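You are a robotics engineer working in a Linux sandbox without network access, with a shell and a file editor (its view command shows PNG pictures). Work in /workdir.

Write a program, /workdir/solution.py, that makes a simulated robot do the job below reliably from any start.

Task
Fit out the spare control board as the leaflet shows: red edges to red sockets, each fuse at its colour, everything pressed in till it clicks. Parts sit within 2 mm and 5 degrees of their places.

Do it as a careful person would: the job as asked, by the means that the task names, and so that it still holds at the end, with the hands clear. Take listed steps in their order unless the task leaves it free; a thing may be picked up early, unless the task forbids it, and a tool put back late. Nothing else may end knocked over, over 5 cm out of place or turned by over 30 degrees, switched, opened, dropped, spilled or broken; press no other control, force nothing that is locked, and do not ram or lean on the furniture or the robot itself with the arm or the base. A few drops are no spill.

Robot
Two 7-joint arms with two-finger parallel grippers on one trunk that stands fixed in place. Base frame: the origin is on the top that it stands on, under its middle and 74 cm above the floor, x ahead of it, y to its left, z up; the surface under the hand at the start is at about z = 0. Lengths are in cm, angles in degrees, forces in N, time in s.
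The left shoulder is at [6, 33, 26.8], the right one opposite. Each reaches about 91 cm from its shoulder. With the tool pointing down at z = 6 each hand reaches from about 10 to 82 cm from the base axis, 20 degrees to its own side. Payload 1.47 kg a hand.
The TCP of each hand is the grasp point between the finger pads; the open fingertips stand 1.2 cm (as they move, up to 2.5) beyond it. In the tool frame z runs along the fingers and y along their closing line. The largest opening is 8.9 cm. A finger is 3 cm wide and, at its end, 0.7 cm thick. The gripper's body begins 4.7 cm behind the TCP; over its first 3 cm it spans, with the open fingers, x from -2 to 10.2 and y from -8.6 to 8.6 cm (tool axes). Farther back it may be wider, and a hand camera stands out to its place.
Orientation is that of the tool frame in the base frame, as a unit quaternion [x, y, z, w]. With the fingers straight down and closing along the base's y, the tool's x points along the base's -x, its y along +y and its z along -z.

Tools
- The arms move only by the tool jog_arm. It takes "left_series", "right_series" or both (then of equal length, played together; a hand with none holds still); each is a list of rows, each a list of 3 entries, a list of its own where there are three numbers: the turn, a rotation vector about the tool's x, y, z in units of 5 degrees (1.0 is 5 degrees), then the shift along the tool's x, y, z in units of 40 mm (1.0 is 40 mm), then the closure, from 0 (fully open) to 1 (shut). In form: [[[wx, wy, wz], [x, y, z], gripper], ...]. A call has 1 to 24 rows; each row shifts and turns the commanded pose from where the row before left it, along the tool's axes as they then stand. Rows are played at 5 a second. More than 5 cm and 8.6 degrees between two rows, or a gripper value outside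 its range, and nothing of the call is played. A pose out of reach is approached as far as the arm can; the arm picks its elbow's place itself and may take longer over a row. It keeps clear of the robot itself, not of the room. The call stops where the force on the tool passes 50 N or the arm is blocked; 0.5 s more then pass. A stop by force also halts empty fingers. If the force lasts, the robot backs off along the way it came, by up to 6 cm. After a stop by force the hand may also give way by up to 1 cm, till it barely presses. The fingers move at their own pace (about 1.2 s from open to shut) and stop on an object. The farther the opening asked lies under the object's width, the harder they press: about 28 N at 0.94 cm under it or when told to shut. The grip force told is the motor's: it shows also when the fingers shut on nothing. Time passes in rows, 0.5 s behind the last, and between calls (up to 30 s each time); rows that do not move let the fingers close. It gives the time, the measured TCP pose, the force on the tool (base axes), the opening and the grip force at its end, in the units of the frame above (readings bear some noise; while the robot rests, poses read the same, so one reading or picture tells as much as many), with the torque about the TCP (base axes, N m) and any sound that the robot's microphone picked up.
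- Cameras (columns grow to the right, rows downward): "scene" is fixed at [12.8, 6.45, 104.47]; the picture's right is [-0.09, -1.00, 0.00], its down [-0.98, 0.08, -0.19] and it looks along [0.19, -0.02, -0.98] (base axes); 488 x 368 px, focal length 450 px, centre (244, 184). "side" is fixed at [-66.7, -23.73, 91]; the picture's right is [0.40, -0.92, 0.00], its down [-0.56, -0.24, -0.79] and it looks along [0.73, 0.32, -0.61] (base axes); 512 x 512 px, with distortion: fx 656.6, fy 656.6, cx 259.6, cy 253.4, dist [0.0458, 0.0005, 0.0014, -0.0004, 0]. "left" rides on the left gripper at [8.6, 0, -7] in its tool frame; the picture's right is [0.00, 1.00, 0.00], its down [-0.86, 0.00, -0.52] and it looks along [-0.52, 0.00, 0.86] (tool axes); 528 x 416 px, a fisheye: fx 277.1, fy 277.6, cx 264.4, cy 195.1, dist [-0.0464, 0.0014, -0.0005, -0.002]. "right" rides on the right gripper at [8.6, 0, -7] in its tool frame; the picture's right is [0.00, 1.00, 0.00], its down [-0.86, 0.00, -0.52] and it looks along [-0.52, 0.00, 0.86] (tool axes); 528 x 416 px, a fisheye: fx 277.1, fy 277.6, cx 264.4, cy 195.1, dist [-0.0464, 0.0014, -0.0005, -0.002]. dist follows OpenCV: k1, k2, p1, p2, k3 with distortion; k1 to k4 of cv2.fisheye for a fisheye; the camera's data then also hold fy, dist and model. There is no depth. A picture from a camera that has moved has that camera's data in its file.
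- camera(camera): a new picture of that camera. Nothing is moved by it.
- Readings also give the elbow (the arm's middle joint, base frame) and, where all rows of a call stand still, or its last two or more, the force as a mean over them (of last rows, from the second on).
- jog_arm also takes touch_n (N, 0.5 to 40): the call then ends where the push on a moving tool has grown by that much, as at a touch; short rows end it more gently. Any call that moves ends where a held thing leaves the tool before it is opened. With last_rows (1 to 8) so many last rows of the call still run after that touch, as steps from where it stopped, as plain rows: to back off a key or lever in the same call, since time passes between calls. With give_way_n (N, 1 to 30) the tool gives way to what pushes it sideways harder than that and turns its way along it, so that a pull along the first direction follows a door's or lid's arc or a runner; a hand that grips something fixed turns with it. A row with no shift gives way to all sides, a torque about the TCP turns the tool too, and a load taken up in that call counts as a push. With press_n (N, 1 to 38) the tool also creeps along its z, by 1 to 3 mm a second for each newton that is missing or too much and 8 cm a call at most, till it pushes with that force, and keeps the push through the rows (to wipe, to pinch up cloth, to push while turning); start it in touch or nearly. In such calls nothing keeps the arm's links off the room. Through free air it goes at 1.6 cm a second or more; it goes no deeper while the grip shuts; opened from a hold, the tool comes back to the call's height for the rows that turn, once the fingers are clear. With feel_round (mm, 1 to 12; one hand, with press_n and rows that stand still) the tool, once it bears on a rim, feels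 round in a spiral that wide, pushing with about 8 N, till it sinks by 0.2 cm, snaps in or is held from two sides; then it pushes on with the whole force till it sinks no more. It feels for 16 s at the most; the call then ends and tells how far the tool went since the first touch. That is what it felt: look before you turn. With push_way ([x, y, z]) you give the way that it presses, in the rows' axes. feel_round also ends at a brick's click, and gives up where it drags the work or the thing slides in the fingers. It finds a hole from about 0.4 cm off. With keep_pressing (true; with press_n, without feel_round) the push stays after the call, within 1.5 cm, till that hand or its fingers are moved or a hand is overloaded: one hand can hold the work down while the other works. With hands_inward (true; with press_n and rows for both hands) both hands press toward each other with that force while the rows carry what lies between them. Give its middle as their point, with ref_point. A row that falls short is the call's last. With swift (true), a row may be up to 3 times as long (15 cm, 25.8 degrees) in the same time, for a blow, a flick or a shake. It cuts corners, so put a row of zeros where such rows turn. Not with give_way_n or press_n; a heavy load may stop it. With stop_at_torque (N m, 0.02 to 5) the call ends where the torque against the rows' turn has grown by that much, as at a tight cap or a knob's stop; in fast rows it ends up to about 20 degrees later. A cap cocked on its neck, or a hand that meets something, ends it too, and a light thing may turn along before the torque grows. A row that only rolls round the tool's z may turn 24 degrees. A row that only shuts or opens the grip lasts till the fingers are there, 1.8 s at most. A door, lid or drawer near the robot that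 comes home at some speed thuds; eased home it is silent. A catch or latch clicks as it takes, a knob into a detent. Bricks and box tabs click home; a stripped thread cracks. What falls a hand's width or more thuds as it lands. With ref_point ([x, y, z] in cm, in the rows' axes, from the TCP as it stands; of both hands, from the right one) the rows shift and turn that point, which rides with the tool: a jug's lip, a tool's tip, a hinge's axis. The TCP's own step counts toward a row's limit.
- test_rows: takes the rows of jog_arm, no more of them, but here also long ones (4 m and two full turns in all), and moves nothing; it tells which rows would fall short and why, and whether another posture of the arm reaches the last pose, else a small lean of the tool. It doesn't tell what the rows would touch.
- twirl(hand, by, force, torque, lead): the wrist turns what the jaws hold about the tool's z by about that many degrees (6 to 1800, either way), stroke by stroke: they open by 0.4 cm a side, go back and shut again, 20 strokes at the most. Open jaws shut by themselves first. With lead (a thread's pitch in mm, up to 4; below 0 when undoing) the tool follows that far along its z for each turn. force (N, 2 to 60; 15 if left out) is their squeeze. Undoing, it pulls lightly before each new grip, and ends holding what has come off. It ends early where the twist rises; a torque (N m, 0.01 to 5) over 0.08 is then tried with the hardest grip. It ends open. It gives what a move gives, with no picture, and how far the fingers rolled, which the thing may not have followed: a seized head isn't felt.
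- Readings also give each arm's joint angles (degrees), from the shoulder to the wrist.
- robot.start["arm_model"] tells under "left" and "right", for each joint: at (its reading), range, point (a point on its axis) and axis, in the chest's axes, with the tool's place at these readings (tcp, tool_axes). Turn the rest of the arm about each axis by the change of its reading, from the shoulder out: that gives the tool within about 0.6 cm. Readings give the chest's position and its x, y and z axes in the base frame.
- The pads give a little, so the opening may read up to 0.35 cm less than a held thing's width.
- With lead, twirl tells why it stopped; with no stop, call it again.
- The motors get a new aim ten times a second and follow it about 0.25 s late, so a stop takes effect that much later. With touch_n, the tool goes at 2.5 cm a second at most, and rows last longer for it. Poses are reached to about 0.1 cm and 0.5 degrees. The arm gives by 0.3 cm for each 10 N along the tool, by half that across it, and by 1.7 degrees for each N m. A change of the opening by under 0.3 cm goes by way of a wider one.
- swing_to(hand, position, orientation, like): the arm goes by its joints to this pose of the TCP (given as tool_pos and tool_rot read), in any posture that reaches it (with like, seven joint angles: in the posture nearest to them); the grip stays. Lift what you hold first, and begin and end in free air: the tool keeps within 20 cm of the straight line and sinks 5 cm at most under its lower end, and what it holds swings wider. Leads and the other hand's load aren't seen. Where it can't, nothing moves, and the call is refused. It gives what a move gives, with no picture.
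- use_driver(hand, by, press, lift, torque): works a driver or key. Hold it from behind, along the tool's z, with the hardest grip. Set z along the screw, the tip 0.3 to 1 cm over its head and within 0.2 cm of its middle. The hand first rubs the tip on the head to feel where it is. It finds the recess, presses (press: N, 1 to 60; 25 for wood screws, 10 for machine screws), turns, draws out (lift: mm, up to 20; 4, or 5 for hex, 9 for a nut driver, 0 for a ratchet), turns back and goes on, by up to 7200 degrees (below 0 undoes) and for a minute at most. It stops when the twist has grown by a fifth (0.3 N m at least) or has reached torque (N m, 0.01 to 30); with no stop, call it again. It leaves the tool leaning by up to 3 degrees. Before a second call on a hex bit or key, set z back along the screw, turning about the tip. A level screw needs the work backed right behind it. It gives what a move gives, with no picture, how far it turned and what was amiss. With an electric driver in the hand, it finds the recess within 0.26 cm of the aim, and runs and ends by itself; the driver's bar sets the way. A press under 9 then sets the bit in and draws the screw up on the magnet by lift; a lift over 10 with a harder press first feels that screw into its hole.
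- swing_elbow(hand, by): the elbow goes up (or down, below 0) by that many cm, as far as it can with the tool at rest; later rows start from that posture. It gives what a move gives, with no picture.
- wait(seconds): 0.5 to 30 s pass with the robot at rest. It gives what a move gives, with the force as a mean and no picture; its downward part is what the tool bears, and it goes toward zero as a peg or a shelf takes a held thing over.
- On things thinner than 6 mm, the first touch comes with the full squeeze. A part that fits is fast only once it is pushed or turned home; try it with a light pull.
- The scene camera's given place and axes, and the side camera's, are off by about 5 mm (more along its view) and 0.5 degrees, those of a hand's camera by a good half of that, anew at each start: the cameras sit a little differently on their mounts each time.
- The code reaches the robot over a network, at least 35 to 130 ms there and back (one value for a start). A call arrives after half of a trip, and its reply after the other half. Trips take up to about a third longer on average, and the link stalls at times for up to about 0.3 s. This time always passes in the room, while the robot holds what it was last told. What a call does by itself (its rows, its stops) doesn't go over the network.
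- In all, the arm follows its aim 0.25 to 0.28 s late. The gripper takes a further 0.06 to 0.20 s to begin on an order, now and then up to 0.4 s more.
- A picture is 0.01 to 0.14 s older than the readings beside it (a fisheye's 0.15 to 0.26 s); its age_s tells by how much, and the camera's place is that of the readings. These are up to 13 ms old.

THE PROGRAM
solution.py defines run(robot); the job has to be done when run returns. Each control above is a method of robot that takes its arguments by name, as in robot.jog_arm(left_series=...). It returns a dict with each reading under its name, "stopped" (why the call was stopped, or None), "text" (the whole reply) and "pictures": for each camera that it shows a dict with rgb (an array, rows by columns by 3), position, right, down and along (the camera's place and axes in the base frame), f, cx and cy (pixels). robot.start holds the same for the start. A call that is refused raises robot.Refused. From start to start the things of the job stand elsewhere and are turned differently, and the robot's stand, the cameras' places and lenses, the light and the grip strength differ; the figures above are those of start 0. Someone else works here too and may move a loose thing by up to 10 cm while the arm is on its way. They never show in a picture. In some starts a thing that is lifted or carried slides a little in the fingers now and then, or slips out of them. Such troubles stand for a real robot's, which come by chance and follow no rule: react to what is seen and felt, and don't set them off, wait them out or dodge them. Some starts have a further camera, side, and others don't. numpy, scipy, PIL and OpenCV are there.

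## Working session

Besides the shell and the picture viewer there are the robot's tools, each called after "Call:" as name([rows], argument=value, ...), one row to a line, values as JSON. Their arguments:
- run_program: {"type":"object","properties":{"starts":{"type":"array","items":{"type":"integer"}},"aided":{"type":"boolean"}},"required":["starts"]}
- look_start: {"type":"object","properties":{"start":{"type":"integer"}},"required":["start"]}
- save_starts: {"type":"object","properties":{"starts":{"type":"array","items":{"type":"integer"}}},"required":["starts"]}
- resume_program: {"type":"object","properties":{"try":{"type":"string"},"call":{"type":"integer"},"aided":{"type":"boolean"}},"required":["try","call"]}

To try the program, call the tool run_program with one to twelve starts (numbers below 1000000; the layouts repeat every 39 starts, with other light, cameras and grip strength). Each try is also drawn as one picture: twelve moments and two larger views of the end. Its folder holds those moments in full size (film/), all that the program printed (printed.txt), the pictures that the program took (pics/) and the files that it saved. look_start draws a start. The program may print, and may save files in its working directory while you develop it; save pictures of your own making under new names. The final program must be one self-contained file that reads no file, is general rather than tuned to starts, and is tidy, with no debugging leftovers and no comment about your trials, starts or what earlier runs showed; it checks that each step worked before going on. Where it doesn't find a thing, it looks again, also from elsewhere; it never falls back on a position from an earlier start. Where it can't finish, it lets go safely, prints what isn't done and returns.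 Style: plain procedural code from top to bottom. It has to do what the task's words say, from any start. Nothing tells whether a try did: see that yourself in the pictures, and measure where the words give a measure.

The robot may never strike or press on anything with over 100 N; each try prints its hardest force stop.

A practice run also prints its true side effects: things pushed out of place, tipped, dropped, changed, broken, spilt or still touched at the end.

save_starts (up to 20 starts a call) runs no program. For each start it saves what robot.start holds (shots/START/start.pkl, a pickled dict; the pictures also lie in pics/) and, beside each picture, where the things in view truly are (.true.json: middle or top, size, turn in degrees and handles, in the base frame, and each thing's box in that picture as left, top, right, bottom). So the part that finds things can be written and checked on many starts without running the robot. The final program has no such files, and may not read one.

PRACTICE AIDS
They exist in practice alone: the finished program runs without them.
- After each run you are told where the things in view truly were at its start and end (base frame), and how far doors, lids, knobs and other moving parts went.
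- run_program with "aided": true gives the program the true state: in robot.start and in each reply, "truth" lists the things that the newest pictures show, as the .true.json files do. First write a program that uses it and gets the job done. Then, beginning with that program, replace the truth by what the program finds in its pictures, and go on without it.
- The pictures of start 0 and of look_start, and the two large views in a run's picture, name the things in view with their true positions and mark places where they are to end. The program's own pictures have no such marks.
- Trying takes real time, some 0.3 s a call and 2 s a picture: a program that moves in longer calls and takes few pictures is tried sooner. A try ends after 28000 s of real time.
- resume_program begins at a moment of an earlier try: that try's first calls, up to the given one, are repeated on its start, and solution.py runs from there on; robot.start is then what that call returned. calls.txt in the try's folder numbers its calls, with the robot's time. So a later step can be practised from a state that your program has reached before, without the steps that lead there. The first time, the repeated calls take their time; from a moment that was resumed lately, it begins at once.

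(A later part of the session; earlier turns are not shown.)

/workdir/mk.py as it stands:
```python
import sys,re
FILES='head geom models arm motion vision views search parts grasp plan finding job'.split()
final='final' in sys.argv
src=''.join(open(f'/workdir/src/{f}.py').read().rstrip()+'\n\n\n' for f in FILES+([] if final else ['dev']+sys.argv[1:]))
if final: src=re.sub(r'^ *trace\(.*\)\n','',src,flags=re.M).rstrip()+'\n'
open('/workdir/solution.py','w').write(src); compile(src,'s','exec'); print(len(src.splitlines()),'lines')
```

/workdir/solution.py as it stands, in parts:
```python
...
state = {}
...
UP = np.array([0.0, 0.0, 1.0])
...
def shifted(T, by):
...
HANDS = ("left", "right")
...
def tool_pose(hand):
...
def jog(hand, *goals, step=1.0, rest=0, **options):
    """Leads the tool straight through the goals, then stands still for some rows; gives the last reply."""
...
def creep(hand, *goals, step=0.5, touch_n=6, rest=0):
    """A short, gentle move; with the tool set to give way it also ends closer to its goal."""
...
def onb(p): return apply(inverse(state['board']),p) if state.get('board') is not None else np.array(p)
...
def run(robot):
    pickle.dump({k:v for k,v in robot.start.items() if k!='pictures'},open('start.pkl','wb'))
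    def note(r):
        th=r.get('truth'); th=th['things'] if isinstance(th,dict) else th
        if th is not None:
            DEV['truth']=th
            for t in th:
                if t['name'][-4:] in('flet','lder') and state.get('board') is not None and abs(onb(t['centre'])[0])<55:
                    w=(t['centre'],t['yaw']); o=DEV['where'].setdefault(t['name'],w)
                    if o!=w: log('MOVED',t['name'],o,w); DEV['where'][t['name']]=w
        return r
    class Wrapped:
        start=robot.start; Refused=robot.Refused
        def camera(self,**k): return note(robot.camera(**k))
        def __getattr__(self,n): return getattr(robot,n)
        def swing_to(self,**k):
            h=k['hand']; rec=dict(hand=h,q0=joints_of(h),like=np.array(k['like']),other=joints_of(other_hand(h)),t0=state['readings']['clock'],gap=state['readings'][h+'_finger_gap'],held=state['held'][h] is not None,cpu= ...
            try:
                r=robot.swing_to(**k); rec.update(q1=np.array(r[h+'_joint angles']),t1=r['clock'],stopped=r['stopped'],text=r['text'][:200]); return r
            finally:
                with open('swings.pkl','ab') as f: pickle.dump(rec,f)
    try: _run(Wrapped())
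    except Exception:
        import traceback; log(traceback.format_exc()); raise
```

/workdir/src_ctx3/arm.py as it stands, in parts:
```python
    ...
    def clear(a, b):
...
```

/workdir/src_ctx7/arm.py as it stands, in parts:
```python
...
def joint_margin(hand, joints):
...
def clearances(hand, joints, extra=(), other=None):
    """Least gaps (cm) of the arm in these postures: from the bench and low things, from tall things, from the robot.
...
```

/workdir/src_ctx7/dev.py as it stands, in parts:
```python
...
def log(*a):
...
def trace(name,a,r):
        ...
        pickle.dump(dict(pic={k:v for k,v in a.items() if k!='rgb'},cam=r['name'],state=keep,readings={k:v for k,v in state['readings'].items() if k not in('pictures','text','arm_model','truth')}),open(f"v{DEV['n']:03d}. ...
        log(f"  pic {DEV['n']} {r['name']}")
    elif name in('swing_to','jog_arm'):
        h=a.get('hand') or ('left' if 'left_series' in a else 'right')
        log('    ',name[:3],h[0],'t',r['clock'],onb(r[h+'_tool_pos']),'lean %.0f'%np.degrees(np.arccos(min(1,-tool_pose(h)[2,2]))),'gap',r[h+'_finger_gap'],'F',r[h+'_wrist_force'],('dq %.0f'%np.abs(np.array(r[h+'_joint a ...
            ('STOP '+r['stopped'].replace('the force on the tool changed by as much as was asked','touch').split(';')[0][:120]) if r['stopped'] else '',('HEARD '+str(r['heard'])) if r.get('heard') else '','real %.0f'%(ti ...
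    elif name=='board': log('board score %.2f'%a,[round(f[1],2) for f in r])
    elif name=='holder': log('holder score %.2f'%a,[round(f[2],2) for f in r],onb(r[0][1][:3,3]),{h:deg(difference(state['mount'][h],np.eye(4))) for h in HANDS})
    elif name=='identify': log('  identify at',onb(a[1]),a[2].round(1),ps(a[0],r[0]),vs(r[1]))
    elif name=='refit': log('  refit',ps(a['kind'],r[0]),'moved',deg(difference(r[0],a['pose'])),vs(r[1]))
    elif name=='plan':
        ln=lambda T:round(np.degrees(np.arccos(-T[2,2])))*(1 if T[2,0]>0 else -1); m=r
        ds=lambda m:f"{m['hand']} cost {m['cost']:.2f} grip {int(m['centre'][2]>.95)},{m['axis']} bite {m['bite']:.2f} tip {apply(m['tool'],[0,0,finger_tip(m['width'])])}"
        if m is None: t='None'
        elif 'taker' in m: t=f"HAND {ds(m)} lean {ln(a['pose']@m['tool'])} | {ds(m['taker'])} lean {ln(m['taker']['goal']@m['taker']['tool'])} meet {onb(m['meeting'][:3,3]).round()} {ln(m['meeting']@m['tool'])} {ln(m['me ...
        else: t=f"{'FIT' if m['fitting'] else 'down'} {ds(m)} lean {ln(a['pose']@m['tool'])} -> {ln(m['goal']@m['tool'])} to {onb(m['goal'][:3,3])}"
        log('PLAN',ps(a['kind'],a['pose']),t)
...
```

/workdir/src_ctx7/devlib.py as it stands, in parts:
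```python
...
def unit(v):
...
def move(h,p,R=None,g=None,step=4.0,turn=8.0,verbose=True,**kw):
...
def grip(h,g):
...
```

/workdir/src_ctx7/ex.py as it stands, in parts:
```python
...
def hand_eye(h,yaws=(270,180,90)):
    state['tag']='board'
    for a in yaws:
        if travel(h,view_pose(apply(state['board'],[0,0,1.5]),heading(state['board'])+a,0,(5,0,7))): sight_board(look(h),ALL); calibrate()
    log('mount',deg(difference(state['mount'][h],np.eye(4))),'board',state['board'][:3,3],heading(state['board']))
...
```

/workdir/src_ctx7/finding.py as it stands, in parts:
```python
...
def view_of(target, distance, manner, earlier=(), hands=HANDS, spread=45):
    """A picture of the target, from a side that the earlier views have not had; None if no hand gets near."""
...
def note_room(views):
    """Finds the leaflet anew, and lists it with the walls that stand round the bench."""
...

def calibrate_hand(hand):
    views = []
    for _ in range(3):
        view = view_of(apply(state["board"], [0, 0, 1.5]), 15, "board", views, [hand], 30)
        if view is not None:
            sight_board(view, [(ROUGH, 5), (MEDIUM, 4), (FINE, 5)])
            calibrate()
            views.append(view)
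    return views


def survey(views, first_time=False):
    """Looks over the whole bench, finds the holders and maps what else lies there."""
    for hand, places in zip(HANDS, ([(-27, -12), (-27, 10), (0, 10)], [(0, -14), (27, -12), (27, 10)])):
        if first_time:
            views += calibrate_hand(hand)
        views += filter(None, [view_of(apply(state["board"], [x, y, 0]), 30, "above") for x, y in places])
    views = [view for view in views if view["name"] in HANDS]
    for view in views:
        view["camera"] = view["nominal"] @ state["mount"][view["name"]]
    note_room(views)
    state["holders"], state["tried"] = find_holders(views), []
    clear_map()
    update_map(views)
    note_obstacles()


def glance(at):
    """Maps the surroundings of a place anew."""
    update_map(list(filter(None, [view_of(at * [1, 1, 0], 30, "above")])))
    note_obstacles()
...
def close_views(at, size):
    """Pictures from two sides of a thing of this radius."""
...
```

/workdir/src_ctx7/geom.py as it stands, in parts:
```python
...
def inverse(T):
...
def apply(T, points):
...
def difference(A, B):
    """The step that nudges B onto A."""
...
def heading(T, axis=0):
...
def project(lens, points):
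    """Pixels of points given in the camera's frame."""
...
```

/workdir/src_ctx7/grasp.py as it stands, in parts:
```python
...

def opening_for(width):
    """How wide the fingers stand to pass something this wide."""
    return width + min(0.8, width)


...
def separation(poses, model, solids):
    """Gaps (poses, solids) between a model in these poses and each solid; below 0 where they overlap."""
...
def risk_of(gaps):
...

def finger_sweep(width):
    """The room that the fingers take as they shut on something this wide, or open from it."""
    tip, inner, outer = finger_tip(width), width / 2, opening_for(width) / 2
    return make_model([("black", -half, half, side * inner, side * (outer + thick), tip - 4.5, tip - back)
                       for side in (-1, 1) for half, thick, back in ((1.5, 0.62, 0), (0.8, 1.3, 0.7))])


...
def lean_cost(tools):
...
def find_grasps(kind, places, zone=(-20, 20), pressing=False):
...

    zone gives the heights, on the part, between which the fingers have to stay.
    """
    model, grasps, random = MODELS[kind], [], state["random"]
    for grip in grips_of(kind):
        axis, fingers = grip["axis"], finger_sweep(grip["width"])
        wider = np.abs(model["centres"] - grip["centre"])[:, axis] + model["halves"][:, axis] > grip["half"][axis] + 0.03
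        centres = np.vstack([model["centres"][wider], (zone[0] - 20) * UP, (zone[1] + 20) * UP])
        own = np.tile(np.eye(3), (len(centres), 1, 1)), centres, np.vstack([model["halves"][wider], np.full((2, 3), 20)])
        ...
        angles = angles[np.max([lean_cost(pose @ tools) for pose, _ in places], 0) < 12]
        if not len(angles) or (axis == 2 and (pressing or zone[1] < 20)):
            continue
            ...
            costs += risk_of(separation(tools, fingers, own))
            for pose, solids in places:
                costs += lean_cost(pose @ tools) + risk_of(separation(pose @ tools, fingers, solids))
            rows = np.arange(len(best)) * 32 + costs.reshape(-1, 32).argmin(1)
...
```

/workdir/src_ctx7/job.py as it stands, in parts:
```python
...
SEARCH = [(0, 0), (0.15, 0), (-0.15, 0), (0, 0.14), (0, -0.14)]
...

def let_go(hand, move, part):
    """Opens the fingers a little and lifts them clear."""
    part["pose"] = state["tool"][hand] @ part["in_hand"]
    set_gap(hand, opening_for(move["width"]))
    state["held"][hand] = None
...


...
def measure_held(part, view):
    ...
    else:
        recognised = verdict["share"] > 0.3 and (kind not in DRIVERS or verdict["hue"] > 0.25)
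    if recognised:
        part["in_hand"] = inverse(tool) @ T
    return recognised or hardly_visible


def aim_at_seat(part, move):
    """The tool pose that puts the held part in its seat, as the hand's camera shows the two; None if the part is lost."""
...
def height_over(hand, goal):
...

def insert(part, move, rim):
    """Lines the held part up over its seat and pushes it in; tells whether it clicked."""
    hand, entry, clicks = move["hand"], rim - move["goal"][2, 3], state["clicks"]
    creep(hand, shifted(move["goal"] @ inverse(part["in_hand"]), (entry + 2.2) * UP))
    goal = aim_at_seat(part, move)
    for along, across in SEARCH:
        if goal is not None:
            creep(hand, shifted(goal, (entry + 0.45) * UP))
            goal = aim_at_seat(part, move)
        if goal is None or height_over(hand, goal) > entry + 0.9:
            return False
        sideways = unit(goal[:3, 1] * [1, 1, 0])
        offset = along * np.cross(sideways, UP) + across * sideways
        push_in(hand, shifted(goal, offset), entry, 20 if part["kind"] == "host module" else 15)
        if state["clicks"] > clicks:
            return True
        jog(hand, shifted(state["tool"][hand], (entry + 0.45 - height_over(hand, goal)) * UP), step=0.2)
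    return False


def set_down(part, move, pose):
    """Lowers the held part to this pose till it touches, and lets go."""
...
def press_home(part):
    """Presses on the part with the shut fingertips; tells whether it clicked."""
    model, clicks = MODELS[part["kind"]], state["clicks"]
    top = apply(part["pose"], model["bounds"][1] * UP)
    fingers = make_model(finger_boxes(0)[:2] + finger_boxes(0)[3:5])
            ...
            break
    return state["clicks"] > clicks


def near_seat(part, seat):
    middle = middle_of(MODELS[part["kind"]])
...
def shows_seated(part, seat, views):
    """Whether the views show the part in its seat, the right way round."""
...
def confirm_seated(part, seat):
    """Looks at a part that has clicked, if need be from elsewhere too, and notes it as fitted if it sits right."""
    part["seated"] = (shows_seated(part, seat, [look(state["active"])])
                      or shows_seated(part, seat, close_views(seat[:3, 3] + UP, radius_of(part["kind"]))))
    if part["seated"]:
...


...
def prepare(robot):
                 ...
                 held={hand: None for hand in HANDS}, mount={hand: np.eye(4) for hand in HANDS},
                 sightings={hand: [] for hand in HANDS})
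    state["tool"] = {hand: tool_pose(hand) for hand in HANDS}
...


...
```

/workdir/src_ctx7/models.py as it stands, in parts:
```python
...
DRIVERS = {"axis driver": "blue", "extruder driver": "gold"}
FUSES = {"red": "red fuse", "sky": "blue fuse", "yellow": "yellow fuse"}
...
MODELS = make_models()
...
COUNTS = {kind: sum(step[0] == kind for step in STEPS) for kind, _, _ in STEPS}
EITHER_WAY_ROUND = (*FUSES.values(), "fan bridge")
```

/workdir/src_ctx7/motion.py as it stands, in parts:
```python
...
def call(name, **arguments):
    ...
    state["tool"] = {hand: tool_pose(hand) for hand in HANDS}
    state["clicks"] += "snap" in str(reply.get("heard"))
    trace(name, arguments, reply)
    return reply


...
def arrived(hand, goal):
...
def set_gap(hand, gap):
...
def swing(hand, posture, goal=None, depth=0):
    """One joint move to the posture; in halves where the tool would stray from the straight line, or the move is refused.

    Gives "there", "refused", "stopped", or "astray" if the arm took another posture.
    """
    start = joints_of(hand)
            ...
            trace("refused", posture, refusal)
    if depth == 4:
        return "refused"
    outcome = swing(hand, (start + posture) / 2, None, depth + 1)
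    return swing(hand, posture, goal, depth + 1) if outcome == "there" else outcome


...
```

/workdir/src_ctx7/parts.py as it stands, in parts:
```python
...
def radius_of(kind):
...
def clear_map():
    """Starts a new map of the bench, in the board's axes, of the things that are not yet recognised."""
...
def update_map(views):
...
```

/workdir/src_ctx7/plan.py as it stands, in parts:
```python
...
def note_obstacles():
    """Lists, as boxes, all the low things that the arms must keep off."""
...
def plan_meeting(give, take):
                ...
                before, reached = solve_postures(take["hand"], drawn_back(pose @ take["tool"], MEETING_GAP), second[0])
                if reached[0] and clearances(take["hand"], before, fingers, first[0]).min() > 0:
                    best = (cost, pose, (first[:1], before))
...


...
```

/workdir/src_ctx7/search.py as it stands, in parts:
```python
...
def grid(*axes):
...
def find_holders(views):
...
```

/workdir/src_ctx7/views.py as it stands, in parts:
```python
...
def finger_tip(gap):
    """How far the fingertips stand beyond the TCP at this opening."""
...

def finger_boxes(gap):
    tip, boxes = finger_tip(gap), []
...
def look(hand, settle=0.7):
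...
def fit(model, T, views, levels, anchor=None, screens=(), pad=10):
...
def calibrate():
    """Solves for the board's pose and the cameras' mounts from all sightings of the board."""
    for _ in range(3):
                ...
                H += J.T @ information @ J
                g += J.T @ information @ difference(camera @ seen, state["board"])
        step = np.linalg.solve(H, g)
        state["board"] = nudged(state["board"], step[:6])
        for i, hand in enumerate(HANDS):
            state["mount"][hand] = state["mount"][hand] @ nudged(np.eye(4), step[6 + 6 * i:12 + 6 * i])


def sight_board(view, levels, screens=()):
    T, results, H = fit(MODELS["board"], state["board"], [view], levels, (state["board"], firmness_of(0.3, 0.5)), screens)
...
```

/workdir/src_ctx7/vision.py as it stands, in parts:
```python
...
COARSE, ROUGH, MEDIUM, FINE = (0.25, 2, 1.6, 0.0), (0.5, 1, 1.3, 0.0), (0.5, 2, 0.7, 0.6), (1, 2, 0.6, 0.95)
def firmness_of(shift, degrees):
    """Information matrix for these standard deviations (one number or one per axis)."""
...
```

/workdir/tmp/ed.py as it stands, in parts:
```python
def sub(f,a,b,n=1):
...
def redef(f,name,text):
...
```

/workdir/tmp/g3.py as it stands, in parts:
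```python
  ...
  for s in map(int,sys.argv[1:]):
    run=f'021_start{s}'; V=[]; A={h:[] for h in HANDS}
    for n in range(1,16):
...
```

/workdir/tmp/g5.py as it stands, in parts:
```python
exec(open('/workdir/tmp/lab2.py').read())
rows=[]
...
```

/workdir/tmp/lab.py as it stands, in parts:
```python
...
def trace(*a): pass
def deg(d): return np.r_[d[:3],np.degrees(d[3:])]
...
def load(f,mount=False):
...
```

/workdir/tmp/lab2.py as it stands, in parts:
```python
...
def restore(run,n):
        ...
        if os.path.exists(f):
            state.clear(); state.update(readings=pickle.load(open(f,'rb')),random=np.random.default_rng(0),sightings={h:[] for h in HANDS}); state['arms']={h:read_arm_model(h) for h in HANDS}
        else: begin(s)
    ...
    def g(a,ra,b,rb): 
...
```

```bash
cd /workdir && sed -n 60,98p runs/021_start5/log.txt | cut -c1-200 | sed 's/  */ /g'; grep -n . runs/021_start5/calls.txt | sed -n 60,90p | tr '\n' ';'; cat src/x4.py
```

```text
 refit axis driver [12.84 13.64 1.03] up [-0.01 -0. 1. ] [err 1,2,-5 tilt 1/0] moved [ 0. -0. 0.03 -0.35 0. 0.27] sh 0.93 fi 0.78 hue 0.94 lead 0.75 g 1039 GOOD
PLAN axis driver [12.84 13.64 1.03] up [-0.01 -0. 1. ] [err 1,2,-5 tilt 1/0] FIT left cost 0.48 grip 1,0 bite 0.84 tip [ 0. -0.29 1.4 ] lean 5 -> 5 to [-5.7 2.5 1.8]
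 swi l t 103.9 [13.17 13.29 9.32] lean 5 gap 0.0 F [0.3, 0.1, -0.3] dq 4 real 173
 jog l t 105.1 [13.17 13.29 9.32] lean 5 gap 1.87 F [0.7, 0.2, 0.8] real 174
 jog l t 106.2 [13.17 13.18 7.84] lean 5 gap 1.87 F [-0.4, 0.4, -0.6] real 175
 pic 21 left
 refit axis driver [12.84 13.7 1.07] up [0. 0. 1.] [err 0,8,-1 tilt 0/0] moved [ 0.04 -0.06 0.04 -0.73 0.1 0.37] sh 0.93 fi 0.82 hue 0.93 lead 0.66 g 331 GOOD
 jog l t 108.8 [13.07 13.35 4.9 ] lean 5 gap 1.87 F [-0.4, -0.1, 0.6] real 179
 pic 22 left
 refit axis driver [12.84 13.66 1.07] up [0. 0.01 1. ] [err 0,4,-1 tilt 0/0] moved [-0.01 0.03 0. 0.03 -0.42 -0.43] sh 0.90 fi 0.79 hue 0.93 lead 0.70 g 258 GOOD
 jog l t 111.2 [13.09 13.34 3.82] lean 6 gap 1.87 F [0.2, -0.1, 0.4] real 183
 at grasp tool off [-0.02 0.13 -0.04 0.15 0.13 -0.09]
 jog l t 112.6 [13.09 13.34 3.81] lean 6 gap 1.07 F [0.5, 0.0, 0.7] real 184
 jog l t 115.1 [13.12 13.3 8.87] lean 6 gap 1.07 F [-0.3, -0.2, 0.1] real 187
 swi l t 117.4 [-5.72 2.06 11.14] lean 5 gap 1.07 F [0.3, -0.3, -1.3] dq 3 real 189
 jog l t 119.1 [-5.68 2.15 8.34] lean 5 gap 1.07 F [1.0, 1.1, -0.5] real 192
 pic 23 left
 held change [ 0.07 0.02 0.01 0.21 -0.16 0.16] slid 0.06 sh 0.75 fi 0.68 hue 0.94 lead 0.40 g 52 GOOD was [err -4,-3,8 tilt 0/0] now [err -1,5,8 tilt 0/0]
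 over seat: tool off [ 0.05 0.02 2.73 0.03 0.39 -0.29] board seen [ 0.05 -0.06 0.04 0.05 0.06 -0.04]
 jog l t 121.6 [-5.73 2.21 6.7 ] lean 6 gap 1.07 F [-0.1, -0.4, 0.0] real 197
 pic 24 left
 held change [0.01 0.01 0. 0.08 0.26 0. ] slid 0.01 sh 0.78 fi 0.69 hue 0.94 lead 0.43 g 44 GOOD was [err 1,1,0 tilt 0/0] now [err 2,1,0 tilt 0/0]
 over seat: tool off [-0. 0.04 1.04 0.47 0.05 -0.34] board seen [ 0.04 -0.05 0.05 0.07 0.06 -0.02]
 jog l t 123.6 [-5.79 2.15 6.37] lean 5 gap 1.07 F [-0.1, -1.0, -0.4] real 201
 at grasp tool off [-0.05 0.04 0.69 -0.12 0.08 0.17]
 jog l t 125.9 [-5.7 2.16 5.63] lean 5 gap 1.07 F [0.6, 0.3, -2.6] STOP stopped in row 8 (left hand): touch HEARD snap real 205
 pushed tool off [ 0.04 0.04 -0.05 0.03 0.02 0.16]
 jog l t 127.1 [-5.72 2.17 5.73] lean 5 gap 1.89 F [0.7, 1.2, -0.6] real 205
 jog l t 129.6 [-5.78 2.22 10.76] lean 5 gap 1.89 F [0.7, -0.2, 0.8] real 207
 pic 25 left
SEATED? axis driver [-5.66 2.52 2.89] up [0.05 0. 1. ] [err 12,-4,1 tilt 3/0] sh 0.93 fi 0.75 hue 0.93 lead 0.79 g 211 GOOD
 off seat 0.04 -0.00 3.2
 jog l t 131.7 [-5.77 2.2 10.71] lean 5 gap 0.0 F [-0.3, 0.2, -0.7] real 211
 swi l t 133.8 [-36.58 -13.19 8.71] lean 15 gap 0.0 F [0.0, 1.2, 0.1] dq 0 real 213
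 pic 26 left
 swi l t 136.9 [-35.49 -13.02 8.7 ] lean 15 gap 0.0 F [0.8, -0.4, -1.0] dq 0 real 217
 pic 27 left
 identify at [-35.6 -12.6 0.69] [5.1 2.7 0. 0. 0.2 0.6 0.1 0. 0. ] axis driver [-35.79 -12.66 1.01] up [-0. -0.01 1. ] [err 7,-7,-8 tilt 1/0] sh 0.87 fi 0.72 hue 0.93 lead 0.72 g 860 GOO
 refit axis driver [-35.79 -12.66 1.03] up [-0. -0.01 1. ] [err 7,-6,-6 tilt 0/0] moved [ 0.01 -0. 0.02 0.03 -0.1 0.18] sh 0.87 fi 0.71 hue 0.93 lead 0.73 g 846 GOOD
60:60 119.9 s camera;61:61 121.6 s jog_arm;62:62 122.3 s camera;63:63 123.6 s jog_arm;64:64 125.9 s jog_arm;65:65 127.1 s jog_arm;66:66 129.6 s jog_arm;67:67 130.4 s camera;68:68 131.7 s jog_arm;69:69 133.8 s swing_to;70:70 134.6 s camera;71:71 136.9 s swing_to;72:72 137.7 s camera;73:73 141.3 s swing_to;74:74 142.4 s jog_arm;75:75 143.6 s jog_arm;76:76 144.4 s camera;77:77 146.2 s jog_arm;78:78 146.9 s camera;79:79 148.4 s jog_arm;80:80 149.7 s jog_arm;81:81 152.3 s jog_arm;82:82 154.8 s swing_to;83:83 156.5 s jog_arm;84:84 157.3 s camera;85:85 159.1 s jog_arm;86:86 159.8 s camera;87:87 161.1 s jog_arm;88:88 163.7 s jog_arm;89:89 164.9 s jog_arm;90:90 167.4 s jog_arm;def _run(robot):
    prepare(robot); views=first_look(); note_obstacles()
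    state["parking"] = {hand: choose_parking(hand) for hand in HANDS}
    R=state['random']; state['low boxes'].append((state['board']@frame(None,[0,0,2]),np.array([55,36,2])))
    def err(h,G): return np.kron(np.eye(2),G[:3,:3].T)@deg(difference(state['tool'][h],G))
    def E(h,G): e=err(h,G); return ' '.join('%d'%round(x*100) for x in e[:3])+' a%.1f'%np.linalg.norm(e[3:])
    for h in HANDS:
        take_up(h)
        for i in range(4):
            T=frame(turn('z',R.uniform(0,360))@POINT_DOWN,apply(state['board'],[R.uniform(-8,8),R.uniform(-5,5),16]))
            q,c=find_postures(h,T,travel_balls(h),joints_of(other_hand(h)),1.5,16)[0]
            if not len(q) or not travel(h,T,q): continue
            G=shifted(T,-5*UP); up=lambda z:shifted(G,z*UP)
            for name,opt in (('g30',{'give_way_n':30}),('g8t',{'give_way_n':8,'touch_n':12})):
                o=[]
                jog(h,shifted(T,np.r_[R.normal(0,.3,2),0])); t=state['readings']['clock']
                for z in (2.2,1.3,.9,.9,.9): jog(h,up(z),**opt); o.append(E(h,up(z)))
                jog(h,up(.5),step=.1,**opt); o.append('desc '+E(h,up(.5))); jog(h,up(0),step=.1,**opt); o.append(E(h,up(0)))
                jog(h,rest=1); o.append('rest '+E(h,up(0))); set_gap(h,2.0+(name=='g30')); o.append(E(h,up(0)))
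                log('P',h[0],name,' | '.join(o),'%.0fs'%(state['readings']['clock']-t))
            jog(h,T)
```

```bash
cd /workdir && cat > src/x5.py <<'E'
def _run(robot):
    state.clear(); d=pickle.load(open('/workdir/runs/021_start5/v024.pkl','rb'))
    state.update(robot=robot,readings=dict(robot.start),clicks=0,closure={'left':1.0,'right':1.0},board=d['state']['board'],mount=d['state']['mount'],camera_in_tool=d['state']['camera_in_tool'])
    state['tool']={h:tool_pose(h) for h in HANDS}; B=state['board'][:3,:3]; h='left'
    G=shifted(state['tool'][h],-B@[-0.05,0.04,0.69]); at=lambda x,y,z:shifted(G,B@[x,y,z])
    off=lambda:np.round(100*B.T@(state['tool'][h][:3,3]-G[:3,3])).astype(int)
    def tr():
        th=robot.camera(camera=h).get('truth'); th=th['things'] if isinstance(th,dict) else th
        t=min((t for t in th if 'driver' in t['name'] and 'holder' not in t['name']),key=lambda t:np.linalg.norm(onb(t['centre'])-[-5.7,2.5,2.9])); return (onb(t['centre'])-[-5.7,2.5,2.9]).round(2),t['tilt'],t['yaw']
    for x,y in [(0,.1),(0,.15),(0,.2),(0,.25),(0,.3),(0,.36),(0,-.1),(0,-.15),(0,-.2),(0,-.25),(0,-.3),(0,-.36),(.1,0),(.15,0),(.2,0),(.25,0),(-.1,0),(-.15,0),(-.2,0),(-.25,0)]:
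        for _ in range(3):
            creep(h,at(x,y,.8))
            if np.abs(off()[:2]-[100*x,100*y]).max()<3: break
        o=off(); r=creep(h,at(x,y,.3),step=.1,touch_n=4); print((x,y),o,'->',off(),bool(r['stopped']),r['left_wrist_force'],r.get('heard'))
        jog(h,shifted(state['tool'][h],(0.85-off()[2]/100)*UP),step=.2)
    print(tr())
    for _ in range(2): creep(h,at(0,.27,.8))
    r=creep(h,at(0,.27,-.1),step=.1,touch_n=5); print('Y',off(),r.get('heard'),tr())
    r=jog(h,rest=5,press_n=15); print('Y',off(),r.get('heard'),tr())
    r=jog(h,shifted(state['tool'][h],(0.85-off()[2]/100)*UP),step=.1); print('up',off(),r.get('heard'),r['left_wrist_force'],tr())
    for _ in range(2): creep(h,at(.25,0,.8))
    r=creep(h,at(.25,0,-.1),step=.1,touch_n=5); print('X',off(),r.get('heard'),tr())
    r=jog(h,rest=5,press_n=15); print('X',off(),r.get('heard'),tr())
    r=creep(h,shifted(state['tool'][h],B@[-.15,0,0]),step=.05,touch_n=10); print('X side',off(),r.get('heard'),r['left_wrist_force'],tr())
    r=jog(h,rest=5,press_n=15); print('X',off(),r.get('heard'),tr())
    for i in range(6):
        r=jog(h,shifted(state['tool'][h],0.25*UP),step=.1,rest=2); print('up',off(),r.get('heard'),r['left_wrist_force'],r['stopped'],tr())
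    for _ in range(2): creep(h,at(0,0,.8))
    r=creep(h,at(0,0,-.1),step=.1,touch_n=5); print('C',off(),r.get('heard'),tr())
    for i in range(6):
        r=jog(h,shifted(state['tool'][h],0.25*UP),step=.1,rest=2); print('up',off(),r.get('heard'),r['left_wrist_force'],r['stopped'],tr())
E
python mk.py x5; sed -i 's/^    pickle.dump({k:v for k,v in robot.start.items/    pickle.dump({k:v for k,v in robot.start.items/' solution.py
```

```text
2456 lines
```

Call:
resume_program(try="021_start5", call=63, aided=true)

```text
start 5: the program ran to its end; ended at 258 s after 139 calls; force stops 0; side effects: cb driver z1 is still touched; picture: runs/022_start5/film.png
truly, at the start (base frame, cm): axis driver middle [54.8, 20.0, 1.1], turned -21.0 degrees; axis driver middle [50.7, 51.0, 1.1], turned 1.0 degrees; axis driver middle [34.9, -2.0, 1.1], turned -104.0 degrees; axis driver middle [45.6, 11.6, 1.1], turned -99.0 degrees; extruder driver middle [32.4, 31.3, 1.1], turned 162.0 degrees; blade fuse middle [18.8, 5.5, 0.9], turned -57.0 degrees; blade fuse middle [8.8, 3.4, 0.5], turned -179.0 degrees; blade fuse middle [25.5, -10.0, 0.3], turned 60.0 degrees; host module middle [23.3, -1.6, 1.3], turned -165.0 degrees; radio module middle [14.2, -6.0, 1.3], turned 133.0 degrees; terminal block middle [26.5, 19.9, 1.1], turned 121.0 degrees; fan bridge middle [19.9, 26.9, 2.0], turned -40.0 degrees; leaflet middle [51.8, -9.2, 13.3], turned -136.0 degrees; driver holder middle [51.3, 30.1, 0.7], turned -135.0 degrees; module holder middle [17.2, 2.8, 0.7], turned -134.0 degrees
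truly, at the end (base frame, cm): axis driver middle [54.8, 20.0, 1.1], turned -21.0 degrees; axis driver middle [50.7, 51.0, 1.1], turned 1.0 degrees; axis driver middle [40.2, 18.9, 4.3], turned -134.0 degrees; axis driver middle [45.6, 11.6, 1.1], turned -99.0 degrees; extruder driver middle [32.4, 31.3, 1.1], turned 162.0 degrees; blade fuse middle [18.8, 5.5, 0.9], turned -57.0 degrees; blade fuse middle [8.8, 3.4, 0.5], turned -179.0 degrees; blade fuse middle [25.5, -10.0, 0.3], turned 60.0 degrees; host module middle [23.3, -1.6, 1.3], turned -165.0 degrees; radio module middle [14.2, -6.0, 1.3], turned 133.0 degrees; terminal block middle [26.5, 19.9, 1.1], turned 121.0 degrees; fan bridge middle [19.9, 26.9, 2.0], turned -40.0 degrees; driver holder middle [51.3, 30.1, 0.7], turned -135.0 degrees; module holder middle [17.2, 2.8, 0.7], turned -134.0 degrees; leaflet middle [51.8, -9.2, 13.3], turned -136.0 degrees
e [-0.9, 0.6, 1.6] None
(0, -0.1) [-11  -7  84] -> [ 6 -2 42] False [1.9, -0.1, 0.3] None
(0, -0.15) [ 6 -6 83] -> [ -5 -12  49] True [0.5, 0.1, 0.3] None
(0, -0.2) [  3 -21  82] -> [  0 -21  49] True [0.5, -0.1, 1.1] None
(0, -0.25) [ -7 -29  81] -> [  0 -22  48] True [-0.2, 0.1, 0.6] None
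(0, -0.3) [  6 -25  85] -> [ -6 -31  50] True [0.0, -1.1, 1.5] None
(0, -0.36) [  1 -40  82] -> [ -1 -37  51] True [0.1, -0.2, 1.0] None
(0.1, 0) [-1  4 82] -> [ 9  3 26] False [2.6, 1.2, 1.2] None
(0.15, 0) [16 11 91] -> [ 6  4 36] True [0.8, 0.9, -0.1] None
(0.2, 0) [ 8  3 84] -> [25  1 25] False [-1.2, 0.5, 0.2] None
(0.25, 0) [23  0 79] -> [25 -2 30] False [0.7, -0.7, -0.4] None
(-0.1, 0) [-15 -10  76] -> [-2  5 33] False [-1.3, -0.1, -0.2] None
(-0.15, 0) [-11  -5  84] -> [-20   2  30] False [1.3, 0.4, -0.3] None
(-0.2, 0) [-26  -9  84] -> [-18  10  32] False [0.6, 1.1, 1.0] None
(-0.25, 0) [-26   0  75] -> [-29   0  32] False [0.9, 0.0, 0.3] None
(array([-0.29,  0.13,  0.88]), 1, -135.0)
Y [ 1 27 48] None (array([-0.08,  0.34,  0.48]), 1, -135.0)
Y [-9 53 47] None (array([-0.15,  0.55,  0.48]), 0, -135.0)
up [-8 56 49] None [-0.4, -0.6, 6.5] (array([-0.15,  0.55,  0.48]), 0, -135.0)
X [24  0  3] None (array([0.2 , 0.05, 0.08]), 1, -135.0)
X [20  3  0] snap (array([0.2 , 0.05, 0.08]), 1, -135.0)
X side [19  3  0] None [-6.3, 0.1, 12.2] (array([0.2 , 0.05, 0.08]), 1, -135.0)
X [17  2  2] None (array([0.2 , 0.05, 0.08]), 1, -135.0)
up [16  2  2] None [-6.7, -0.5, 11.6] None (array([0.2 , 0.05, 0.08]), 1, -135.0)
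up [16  1  2] None [-4.7, -1.5, 7.0] None (array([0.2 , 0.05, 0.08]), 1, -135.0)
up [16  1  2] None [-1.2, -1.7, -2.3] None (array([0.2 , 0.05, 0.08]), 1, -135.0)
up [16  1  2] None [0.5, -2.9, -6.2] None (array([0.2 , 0.05, 0.08]), 1, -135.0)
up [11  1 64] pop [0.3, -0.2, 0.2] None (array([0.06, 0.05, 0.68]), 1, -135.0)
up [ 7 10 85] None [0.3, -0.4, -0.3] None (array([-0.01,  0.13,  0.88]), 1, -135.0)
C [ 0  5 -6] snap (array([-0.01,  0.13, -0.02]), 0, -135.0)
up [ 0  5 -6] None [2.7, -1.2, -6.0] None (array([-0.01,  0.13, -0.02]), 0, -135.0)
up [ 6  3 43] pop [-0.6, -0.2, 0.2] None (array([0.06, 0.05, 0.48]), 0, -134.0)
up [ 2  7 57] None [0.0, 0.9, -0.6] None (array([-0.01,  0.13,  0.58]), 1, -134.0)
up [-4 13 88] None [-0.1, -0.2, -0.8] None (array([-0.08,  0.2 ,  0.88]), 1, -134.0)
up [ -3  10 108] None [0.0, -0.4, -0.5] None (array([-0.01,  0.13,  1.08]), 1, -134.0)
up [ -1   9 131] None [-0.6, -0.1, 0.2] None (array([-0.01,  0.13,  1.38]), 1, -134.0)
```

```bash
cd /workdir && cat > tmp/e.py <<'E'
exec(open('/workdir/tmp/ed.py').read())
sub('models','EITHER_WAY_ROUND = (*FUSES.values(), "fan bridge")','''EITHER_WAY_ROUND = (*FUSES.values(), "fan bridge")
# Pins in rows can slip down beside their sockets, so these parts are fitted with the fingers closing across the rows.
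ON_PIN_ROWS = (*DRIVERS, "radio module", "host module")''')
# grasp
redef('grasp','opening_for','''
def opening_for(width, tight=False):
    """How wide the fingers stand to pass something this wide; tight is for leaving a part in its seat."""
    return width + min(0.45 if tight else 0.8, width)
''')
sub('grasp','''def finger_sweep(width):
    """The room that the fingers take as they shut on something this wide, or open from it."""
    tip, inner, outer = finger_tip(width), width / 2, opening_for(width) / 2''','''def finger_sweep(width, tight=False):
    """The room that the fingers take as they shut on something this wide, or open from it."""
    tip, inner, outer = finger_tip(width), width / 2, opening_for(width, tight) / 2''')
sub('grasp','''    zone gives the heights, on the part, between which the fingers have to stay.
''','''    zone gives the heights, on the part, between which the fingers have to stay. With pressing, the last place is the seat.
''')
sub('grasp','''        axis, fingers = grip["axis"], finger_sweep(grip["width"])
''','''        axis, fingers = grip["axis"], finger_sweep(grip["width"])
        sweeps = [fingers] * (len(places) - 1) + [finger_sweep(grip["width"], pressing)]
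''')
sub('grasp','''        if not len(angles) or (axis == 2 and (pressing or zone[1] < 20)):''','''        if not len(angles) or (axis == 2 and (pressing or zone[1] < 20)) or (axis == 1 and pressing and kind in ON_PIN_ROWS):''')
sub('grasp','''            for pose, solids in places:
                costs += lean_cost(pose @ tools) + risk_of(separation(pose @ tools, fingers, solids))''','''            for (pose, solids), sweep in zip(places, sweeps):
                costs += lean_cost(pose @ tools) + risk_of(separation(pose @ tools, sweep, solids))''')
# motion
sub('motion','''    state["clicks"] += "snap" in str(reply.get("heard"))
''','''    heard = str(reply.get("heard"))
    if "snap" in heard or "pop" in heard:
        state["clicked"] = heard.rfind("snap") > heard.rfind("pop")
''')
sub('motion','''    if depth == 4:
        return "refused"
''','''    if depth == 4:
        stopped = jog(hand, goal, step=2, touch_n=8)["stopped"]
        return "there" if arrived(hand, goal) else "stopped" if stopped else "refused"
''')
sub('motion','''    """One joint move to the posture; in halves where the tool would stray from the straight line, or the move is refused.
''','''    """One joint move to the posture; in halves where the tool would stray from the straight line, or the move is refused.

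    A short piece that is still refused is jogged.''')
sub('motion','''jogged.
    Gives "there"''','''jogged.
    Gives "there"''')
# plan
sub('plan','''                if reached[0] and clearances(take["hand"], before, fingers, first[0]).min() > 0:''','''                margin = joint_margin(take["hand"], np.vstack([before, second[:1]])).min()
                if reached[0] and margin > 10 and clearances(take["hand"], before, fingers, first[0]).min() > 0:''')
# job
sub('job','''def let_go(hand, move, part):
    """Opens the fingers a little and lifts them clear."""
    part["pose"] = state["tool"][hand] @ part["in_hand"]
    set_gap(hand, opening_for(move["width"]))''','''def let_go(hand, move, part, tight=False):
    """Opens the fingers a little and lifts them clear."""
    part["pose"] = state["tool"][hand] @ part["in_hand"]
    set_gap(hand, opening_for(move["width"], tight))''')
sub('job','''        let_go(hand, move, part)
        return confirm_seated(part, goal)''','''        let_go(hand, move, part, tight=True)
        return confirm_seated(part, goal)''')
sub('job','''        recognised = verdict["share"] > 0.3 and (kind not in DRIVERS or verdict["hue"] > 0.25)
''','''        recognised = verdict["share"] > 0.3 and (kind not in DRIVERS or verdict["hue"] > 0.25)
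        recognised |= verdict["share"] > 0.1 and verdict["hue"] > 0.8 and slid < 0.2
''')
redef('job','push_in','''
def push_in(hand, goal, entry, force, spiral):
    """Lowers the pins into the socket and presses; where they bear on its rim, they feel for the holes."""
    above = shifted(goal, (entry + 0.15) * UP)
    for _ in range(3):
        creep(hand, above)
        if np.linalg.norm(difference(state["tool"][hand], above)[:2]) < 0.07:
            break
    trace("at grasp", hand, goal)
    state["clicked"] = False
    creep(hand, shifted(goal, -0.1 * UP), step=0.1, touch_n=5)
    trace("pushed", hand, goal)
    if not state["clicked"]:
        feeling = {"feel_round": spiral} if height_over(hand, goal) > 0.2 else {}
        jog(hand, rest=5, press_n=force, push_way=(-state["tool"][hand][2, :3]).tolist(), **feeling)
        trace("pushed", hand, goal)


def pull_out(hand, goal, height):
    """Draws the held part straight up to this height over its seat."""
    for _ in range(4):
        if height_over(hand, goal) < height - 0.2:
            jog(hand, shifted(state["tool"][hand], (height - height_over(hand, goal)) * UP), step=0.2)
''')
redef('job','insert','''
def insert(part, move, rim):
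    """Lines the held part up over its seat and pushes it in; tells whether it clicked in its place."""
    hand, entry, in_rows = move["hand"], rim - move["goal"][2, 3], part["kind"] in ON_PIN_ROWS
    creep(hand, shifted(move["goal"] @ inverse(part["in_hand"]), (entry + 2.2) * UP))
    goal = aim_at_seat(part, move)
    for along, across in SEARCH:
        if goal is not None:
            creep(hand, shifted(goal, (entry + 0.45) * UP))
            goal = aim_at_seat(part, move)
        if goal is None or height_over(hand, goal) > entry + 0.9:
            return False
        sideways = unit(goal[:3, 1] * [1, 1, 0])
        offset = along * np.cross(sideways, UP) + (0.4 if in_rows else 1) * across * sideways
        push_in(hand, shifted(goal, offset), entry, 20 if part["kind"] == "host module" else 15, 1.5 if in_rows else 2)
        beside = in_rows and abs(difference(state["tool"][hand], goal)[:3] @ sideways) > 0.12
        if state["clicked"] and not beside:
            return True
        pull_out(hand, goal, entry + 0.45)
    return False
''')
sub('job','''    model, clicks = MODELS[part["kind"]], state["clicks"]
    top =''','''    model, state["clicked"] = MODELS[part["kind"]], False
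    top =''')
sub('job','''    return state["clicks"] > clicks


def near_seat''','''    return state["clicked"]


def near_seat''')
sub('job','''    part["seated"] = (shows_seated(part, seat, [look(state["active"])])
                      or shows_seated(part, seat, close_views(seat[:3, 3] + UP, radius_of(part["kind"]))))''','''    part["seated"] = state["clicked"] and (shows_seated(part, seat, [look(state["active"])])
                                           or shows_seated(part, seat, close_views(seat[:3, 3] + UP, radius_of(part["kind"]))))''')
sub('job','clicks=0,','clicked=False,')
sub('job','''sightings={hand: [] for hand in HANDS})''','''sightings={hand: [] for hand in HANDS}, fingertips={})''')
# calibration
sub('views','''                g += J.T @ information @ difference(camera @ seen, state["board"])
''','''                g += J.T @ information @ difference(camera @ seen, state["board"])
            if hand in state["fingertips"]:
                ray = state["fingertips"][hand]
                tip = apply(inverse(state["camera_in_tool"][hand] @ state["mount"][hand]), SHUT_TIP)
                J = (np.eye(3) - np.outer(ray, ray)) @ np.hstack([np.eye(3), -np.cross(np.eye(3), tip)]) / 0.025
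                H[own, own] += J.T @ J
                g[own] += J.T @ tip / 0.025
''')
sub('views','''    """Solves for the board's pose and the cameras' mounts from all sightings of the board."""''','''    """Solves for the board's pose and the cameras' mounts from all sightings of the board and of the fingertips."""''')
sub('views','''def finger_boxes(gap):''','''# Where the outline of the shut fingertips has its middle, as the hand's camera sees it.
SHUT_TIP = np.array([1.5, 0, finger_tip(0) - 0.14])


def finger_boxes(gap):''')
redef('views','sight_board','''
def sight_board(view, levels):
    """Notes where the view shows the board, and how surely."""
    view["camera"] = view["nominal"] @ state["mount"][view["name"]]
    T, _, H = fit(MODELS["board"], state["board"], [view], levels, (state["board"], firmness_of(0.3, 1.5)))
    ray = T[:3, 3] - view["camera"][:3, 3]
    distance = np.linalg.norm(ray)
    spread = (np.linalg.inv(H * 0.08 + firmness_of(5, 20))
              + np.linalg.inv(firmness_of(0.001 * distance, np.array([0.0125, 0.0125, 0.004]) * distance)))
    spread[:3, :3] += np.outer(ray, ray) * (0.0004 * distance) ** 2
    state["sightings"][view["name"]].append((view["nominal"], inverse(view["camera"]) @ T, np.linalg.inv(spread)))


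def sight_fingertips(hand, views):
    """Notes in which direction the hand's camera sees the shut fingertips: they stay dark while all else changes."""
    views = [view for view in views if view["name"] == hand and view["gap"] < 0.2]
    if len(views) < 3:
        return
    to_camera, step = inverse(state["camera_in_tool"][hand] @ state["mount"][hand]), 0.02
    ys, zs = np.arange(-2, 2, step), np.arange(-2, 1.5, step)
    points = grid([SHUT_TIP[0]], ys, finger_tip(0) + zs)[0].swapaxes(0, 1)
    pixels = project(views[0]["lens"], apply(to_camera, points)).astype(np.float32)
    image = np.percentile([cv2.remap(view["rgb"].sum(2), pixels, None, cv2.INTER_LINEAR) for view in views], 70, axis=0)
    black, bright = np.percentile(image, [8, 80])
    dark = np.clip((0.7 * bright + 0.3 * black - image) / (0.4 * (bright - black) + 1e-6), 0, 1)
    across = dark[(zs > -0.9) & (zs < -0.5)].mean(0)
    middle = across @ ys / (across.sum() + 1e-6)
    if 1.1 < across.sum() * step < 1.35 and abs(middle) < 0.6:
        end = dark[(zs > -0.6) & (zs < 0.4)][:, np.abs(np.abs(ys - middle) - 0.33) < 0.15].sum(0).mean() * step - 0.6
        state["fingertips"][hand] = unit(apply(to_camera, [SHUT_TIP[0], middle, finger_tip(0) + end]))
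''')
redef('finding','calibrate_hand','''
def board_views(hand):
    """Close pictures of the board from three sides, each of which improves what is known of the camera's mount."""
    views = []
    for _ in range(3):
        view = view_of(apply(state["board"], [0, 0, 1.5]), 15, "board", views, [hand], 30)
        if view is not None:
            sight_board(view, [(ROUGH, 5), (MEDIUM, 4), (FINE, 5)])
            calibrate()
            views.append(view)
    return views


def recalibrate(close, views):
    """Fits the board anew in its close views, now that the mounts are nearly known; the fingertips help."""
    for hand in HANDS:
        sight_fingertips(hand, views)
    for _ in range(3):
        state["sightings"] = {hand: [] for hand in HANDS}
        for view in close:
            sight_board(view, [(MEDIUM, 3), (FINE, 6)])
        calibrate()
    trace("calibrated", state["fingertips"], state["mount"])
''')
redef('finding','survey','''
def survey(views, first_time=False):
    """Looks over the whole bench, finds the holders and maps what else lies there."""
    close = []
    for hand, places in zip(HANDS, ([(-27, -12), (-27, 10), (0, 10)], [(0, -14), (27, -12), (27, 10)])):
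        if first_time:
            close += board_views(hand)
        views += filter(None, [view_of(apply(state["board"], [x, y, 0]), 30, "above") for x, y in places])
    views = [view for view in views if view["name"] in HANDS] + close
    if first_time:
        recalibrate(close, views)
        for view in views:
            view["camera"] = view["nominal"] @ state["mount"][view["name"]]
        note_room(views)
    state["holders"], state["tried"] = find_holders(views), []
    clear_map()
    update_map(views)
    note_obstacles()
''')
sub('dev','''    elif name=='identify':''','''    elif name=='calibrated': log('calibrated tips',list(a),{h:deg(difference(r[h],np.eye(4))) for h in HANDS},state['board'][:3,3])
    elif name=='identify':''')
E
python tmp/e.py && sed -i "s/sightings={h:\[\] for h in HANDS}/sightings={h:[] for h in HANDS},fingertips={}/g" tmp/lab.py tmp/lab2.py && python mk.py && grep -n "clicks" src/{job,motion,finding,plan}.py; sed -n '/^def swing/,/^def travel/p' src/motion.py | head -12
cat > tmp/g6.py <<'E'
exec(open('/workdir/tmp/lab2.py').read())
dg=lambda d:np.r_[d[:3],np.degrees(d[3:])]
for s in map(int,sys.argv[1:]):
    run=f'021_start{s}'; V=[]; A=[]
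    for n in range(1,16):
        v=restore(run,n); A.append(v)
        if n==3: B0=state['board'].copy()
        if v['gap']<0.1 and state.get('board') is not None and np.linalg.norm(v['camera'][:3,3]-state['board'][:3,3])<24: V.append(v)
    def show(t):
        o=[]
        for h in HANDS:
            e='none'
            if h in tips:
                C=state['camera_in_tool'][h]@state['mount'][h]; d=C[:3,:3]@tips[h]; e=(C[:3,3]+d*(1.5-C[0,3])/d[0]-SHUT_TIP)[1:].round(2)
            o.append(f"{h[0]} {dg(difference(state['mount'][h],np.eye(4))).round(2)} tip {e}")
        print(s,t,re.sub(' +',' ',' | '.join(o)),state['board'][:3,3].round(2),'%.2f'%heading(state['board']))
    for use in (0,1):
        restore(run,25); state['fingertips']={}
        t=time.time(); recalibrate(V,A if use else [])
        if not use:
            for h in HANDS: sight_fingertips(h,A)
        tips=dict(state['fingertips']); show(f'{use} {time.time()-t:.0f}s')
E
(python tmp/g6.py 2 5 7 12 > tmp/o1.txt &  python tmp/g6.py 14 19 28 36 > tmp/o2.txt; wait); cat tmp/o1.txt tmp/o2.txt
```

```text
2488 lines
def swing(hand, posture, goal=None, depth=0):
    """One joint move to the posture; in halves where the tool would stray from the straight line, or the move is refused.

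    A short piece that is still refused is jogged.
    Gives "there", "refused", "stopped", or "astray" if the arm took another posture.
    """
    start = joints_of(hand)
    poses = tool_frames(hand, np.linspace(start, posture, 9))
    tips, goal = poses[:, :3, 3], poses[-1] if goal is None else goal
    stray = np.linalg.norm(tips - np.linspace(tips[0], tips[-1], 9), axis=1).max()
    if stray < 12 and tips[:, 2].min() > min(tips[0, 2], tips[-1, 2]) - 3:
        try:
14 0 9s l [-0.08 0.19 0.01 -0.06 0.27 0.06] tip [-0.01 -0.08] | r [-0.04 0.11 0.43 -0.44 0.17 -0.06] tip [-0.01 -0.06] [34.39 16.68 -0.02] -135.03
14 1 9s l [-0.07 0.15 0.06 -0.08 0.28 0.03] tip [-0.01 -0.02] | r [-0.05 0.09 0.46 -0.44 0.19 -0.08] tip [-0.01 -0.02] [34.39 16.68 -0.05] -135.00
19 0 9s l [ 0.13 -0.29 -0.44 -0.33 -0.23 -0.18] tip [-0.01 0.06] | r [ 0.04 -0.27 -0.1 -0.23 -0.01 0.12] tip [0.01 0.06] [32.46 16.1   0.01] -89.99
19 1 9s l [ 0.14 -0.27 -0.48 -0.32 -0.23 -0.23] tip [-0.01 0.02] | r [ 0.03 -0.25 -0.14 -0.22 0.02 0.1 ] tip [0.01 0.02] [32.46 16.1   0.03] -89.96
28 0 9s l [-0.18 -0.05 -0.22 -0.25 0.08 0.05] tip [-0.02 0.06] | r [ 0.04 -0.36 -0.59 0.04 -0.02 -0.13] tip [-0.07 0.04] [32.49 16.06 -0.04] -90.16
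28 1 9s l [-0.2 -0.02 -0.27 -0.24 0.2 -0.14] tip [-0.01 0.02] | r [ 0.06 -0.34 -0.62 0.06 0.02 -0.38] tip [-0.04 0.01] [32.48 16.06 -0.02] -89.94
36 0 9s l [ 0.27 -0.14 -0.17 -0.51 0.17 0.03] tip [-0.01 -0.07] | r [ 0.06 -0.1 0.33 -0.35 0.05 0.07] tip [ 0.03 -0.08] [34.4  16.69 -0.01] -134.97
36 1 9s l [ 0.28 -0.16 -0.13 -0.53 0.13 0.03] tip [-0.01 -0.02] | r [ 0.05 -0.13 0.38 -0.37 0.08 0.12] tip [ 0.02 -0.02] [34.4  16.69 -0.04] -135.00Traceback (most recent call last):
  File "/workdir/tmp/g6.py", line 7, in <module>
    if n==3: B0=state['board'].copy()
                ~~~~~^^^^^^^^^
KeyError: 'board'
```

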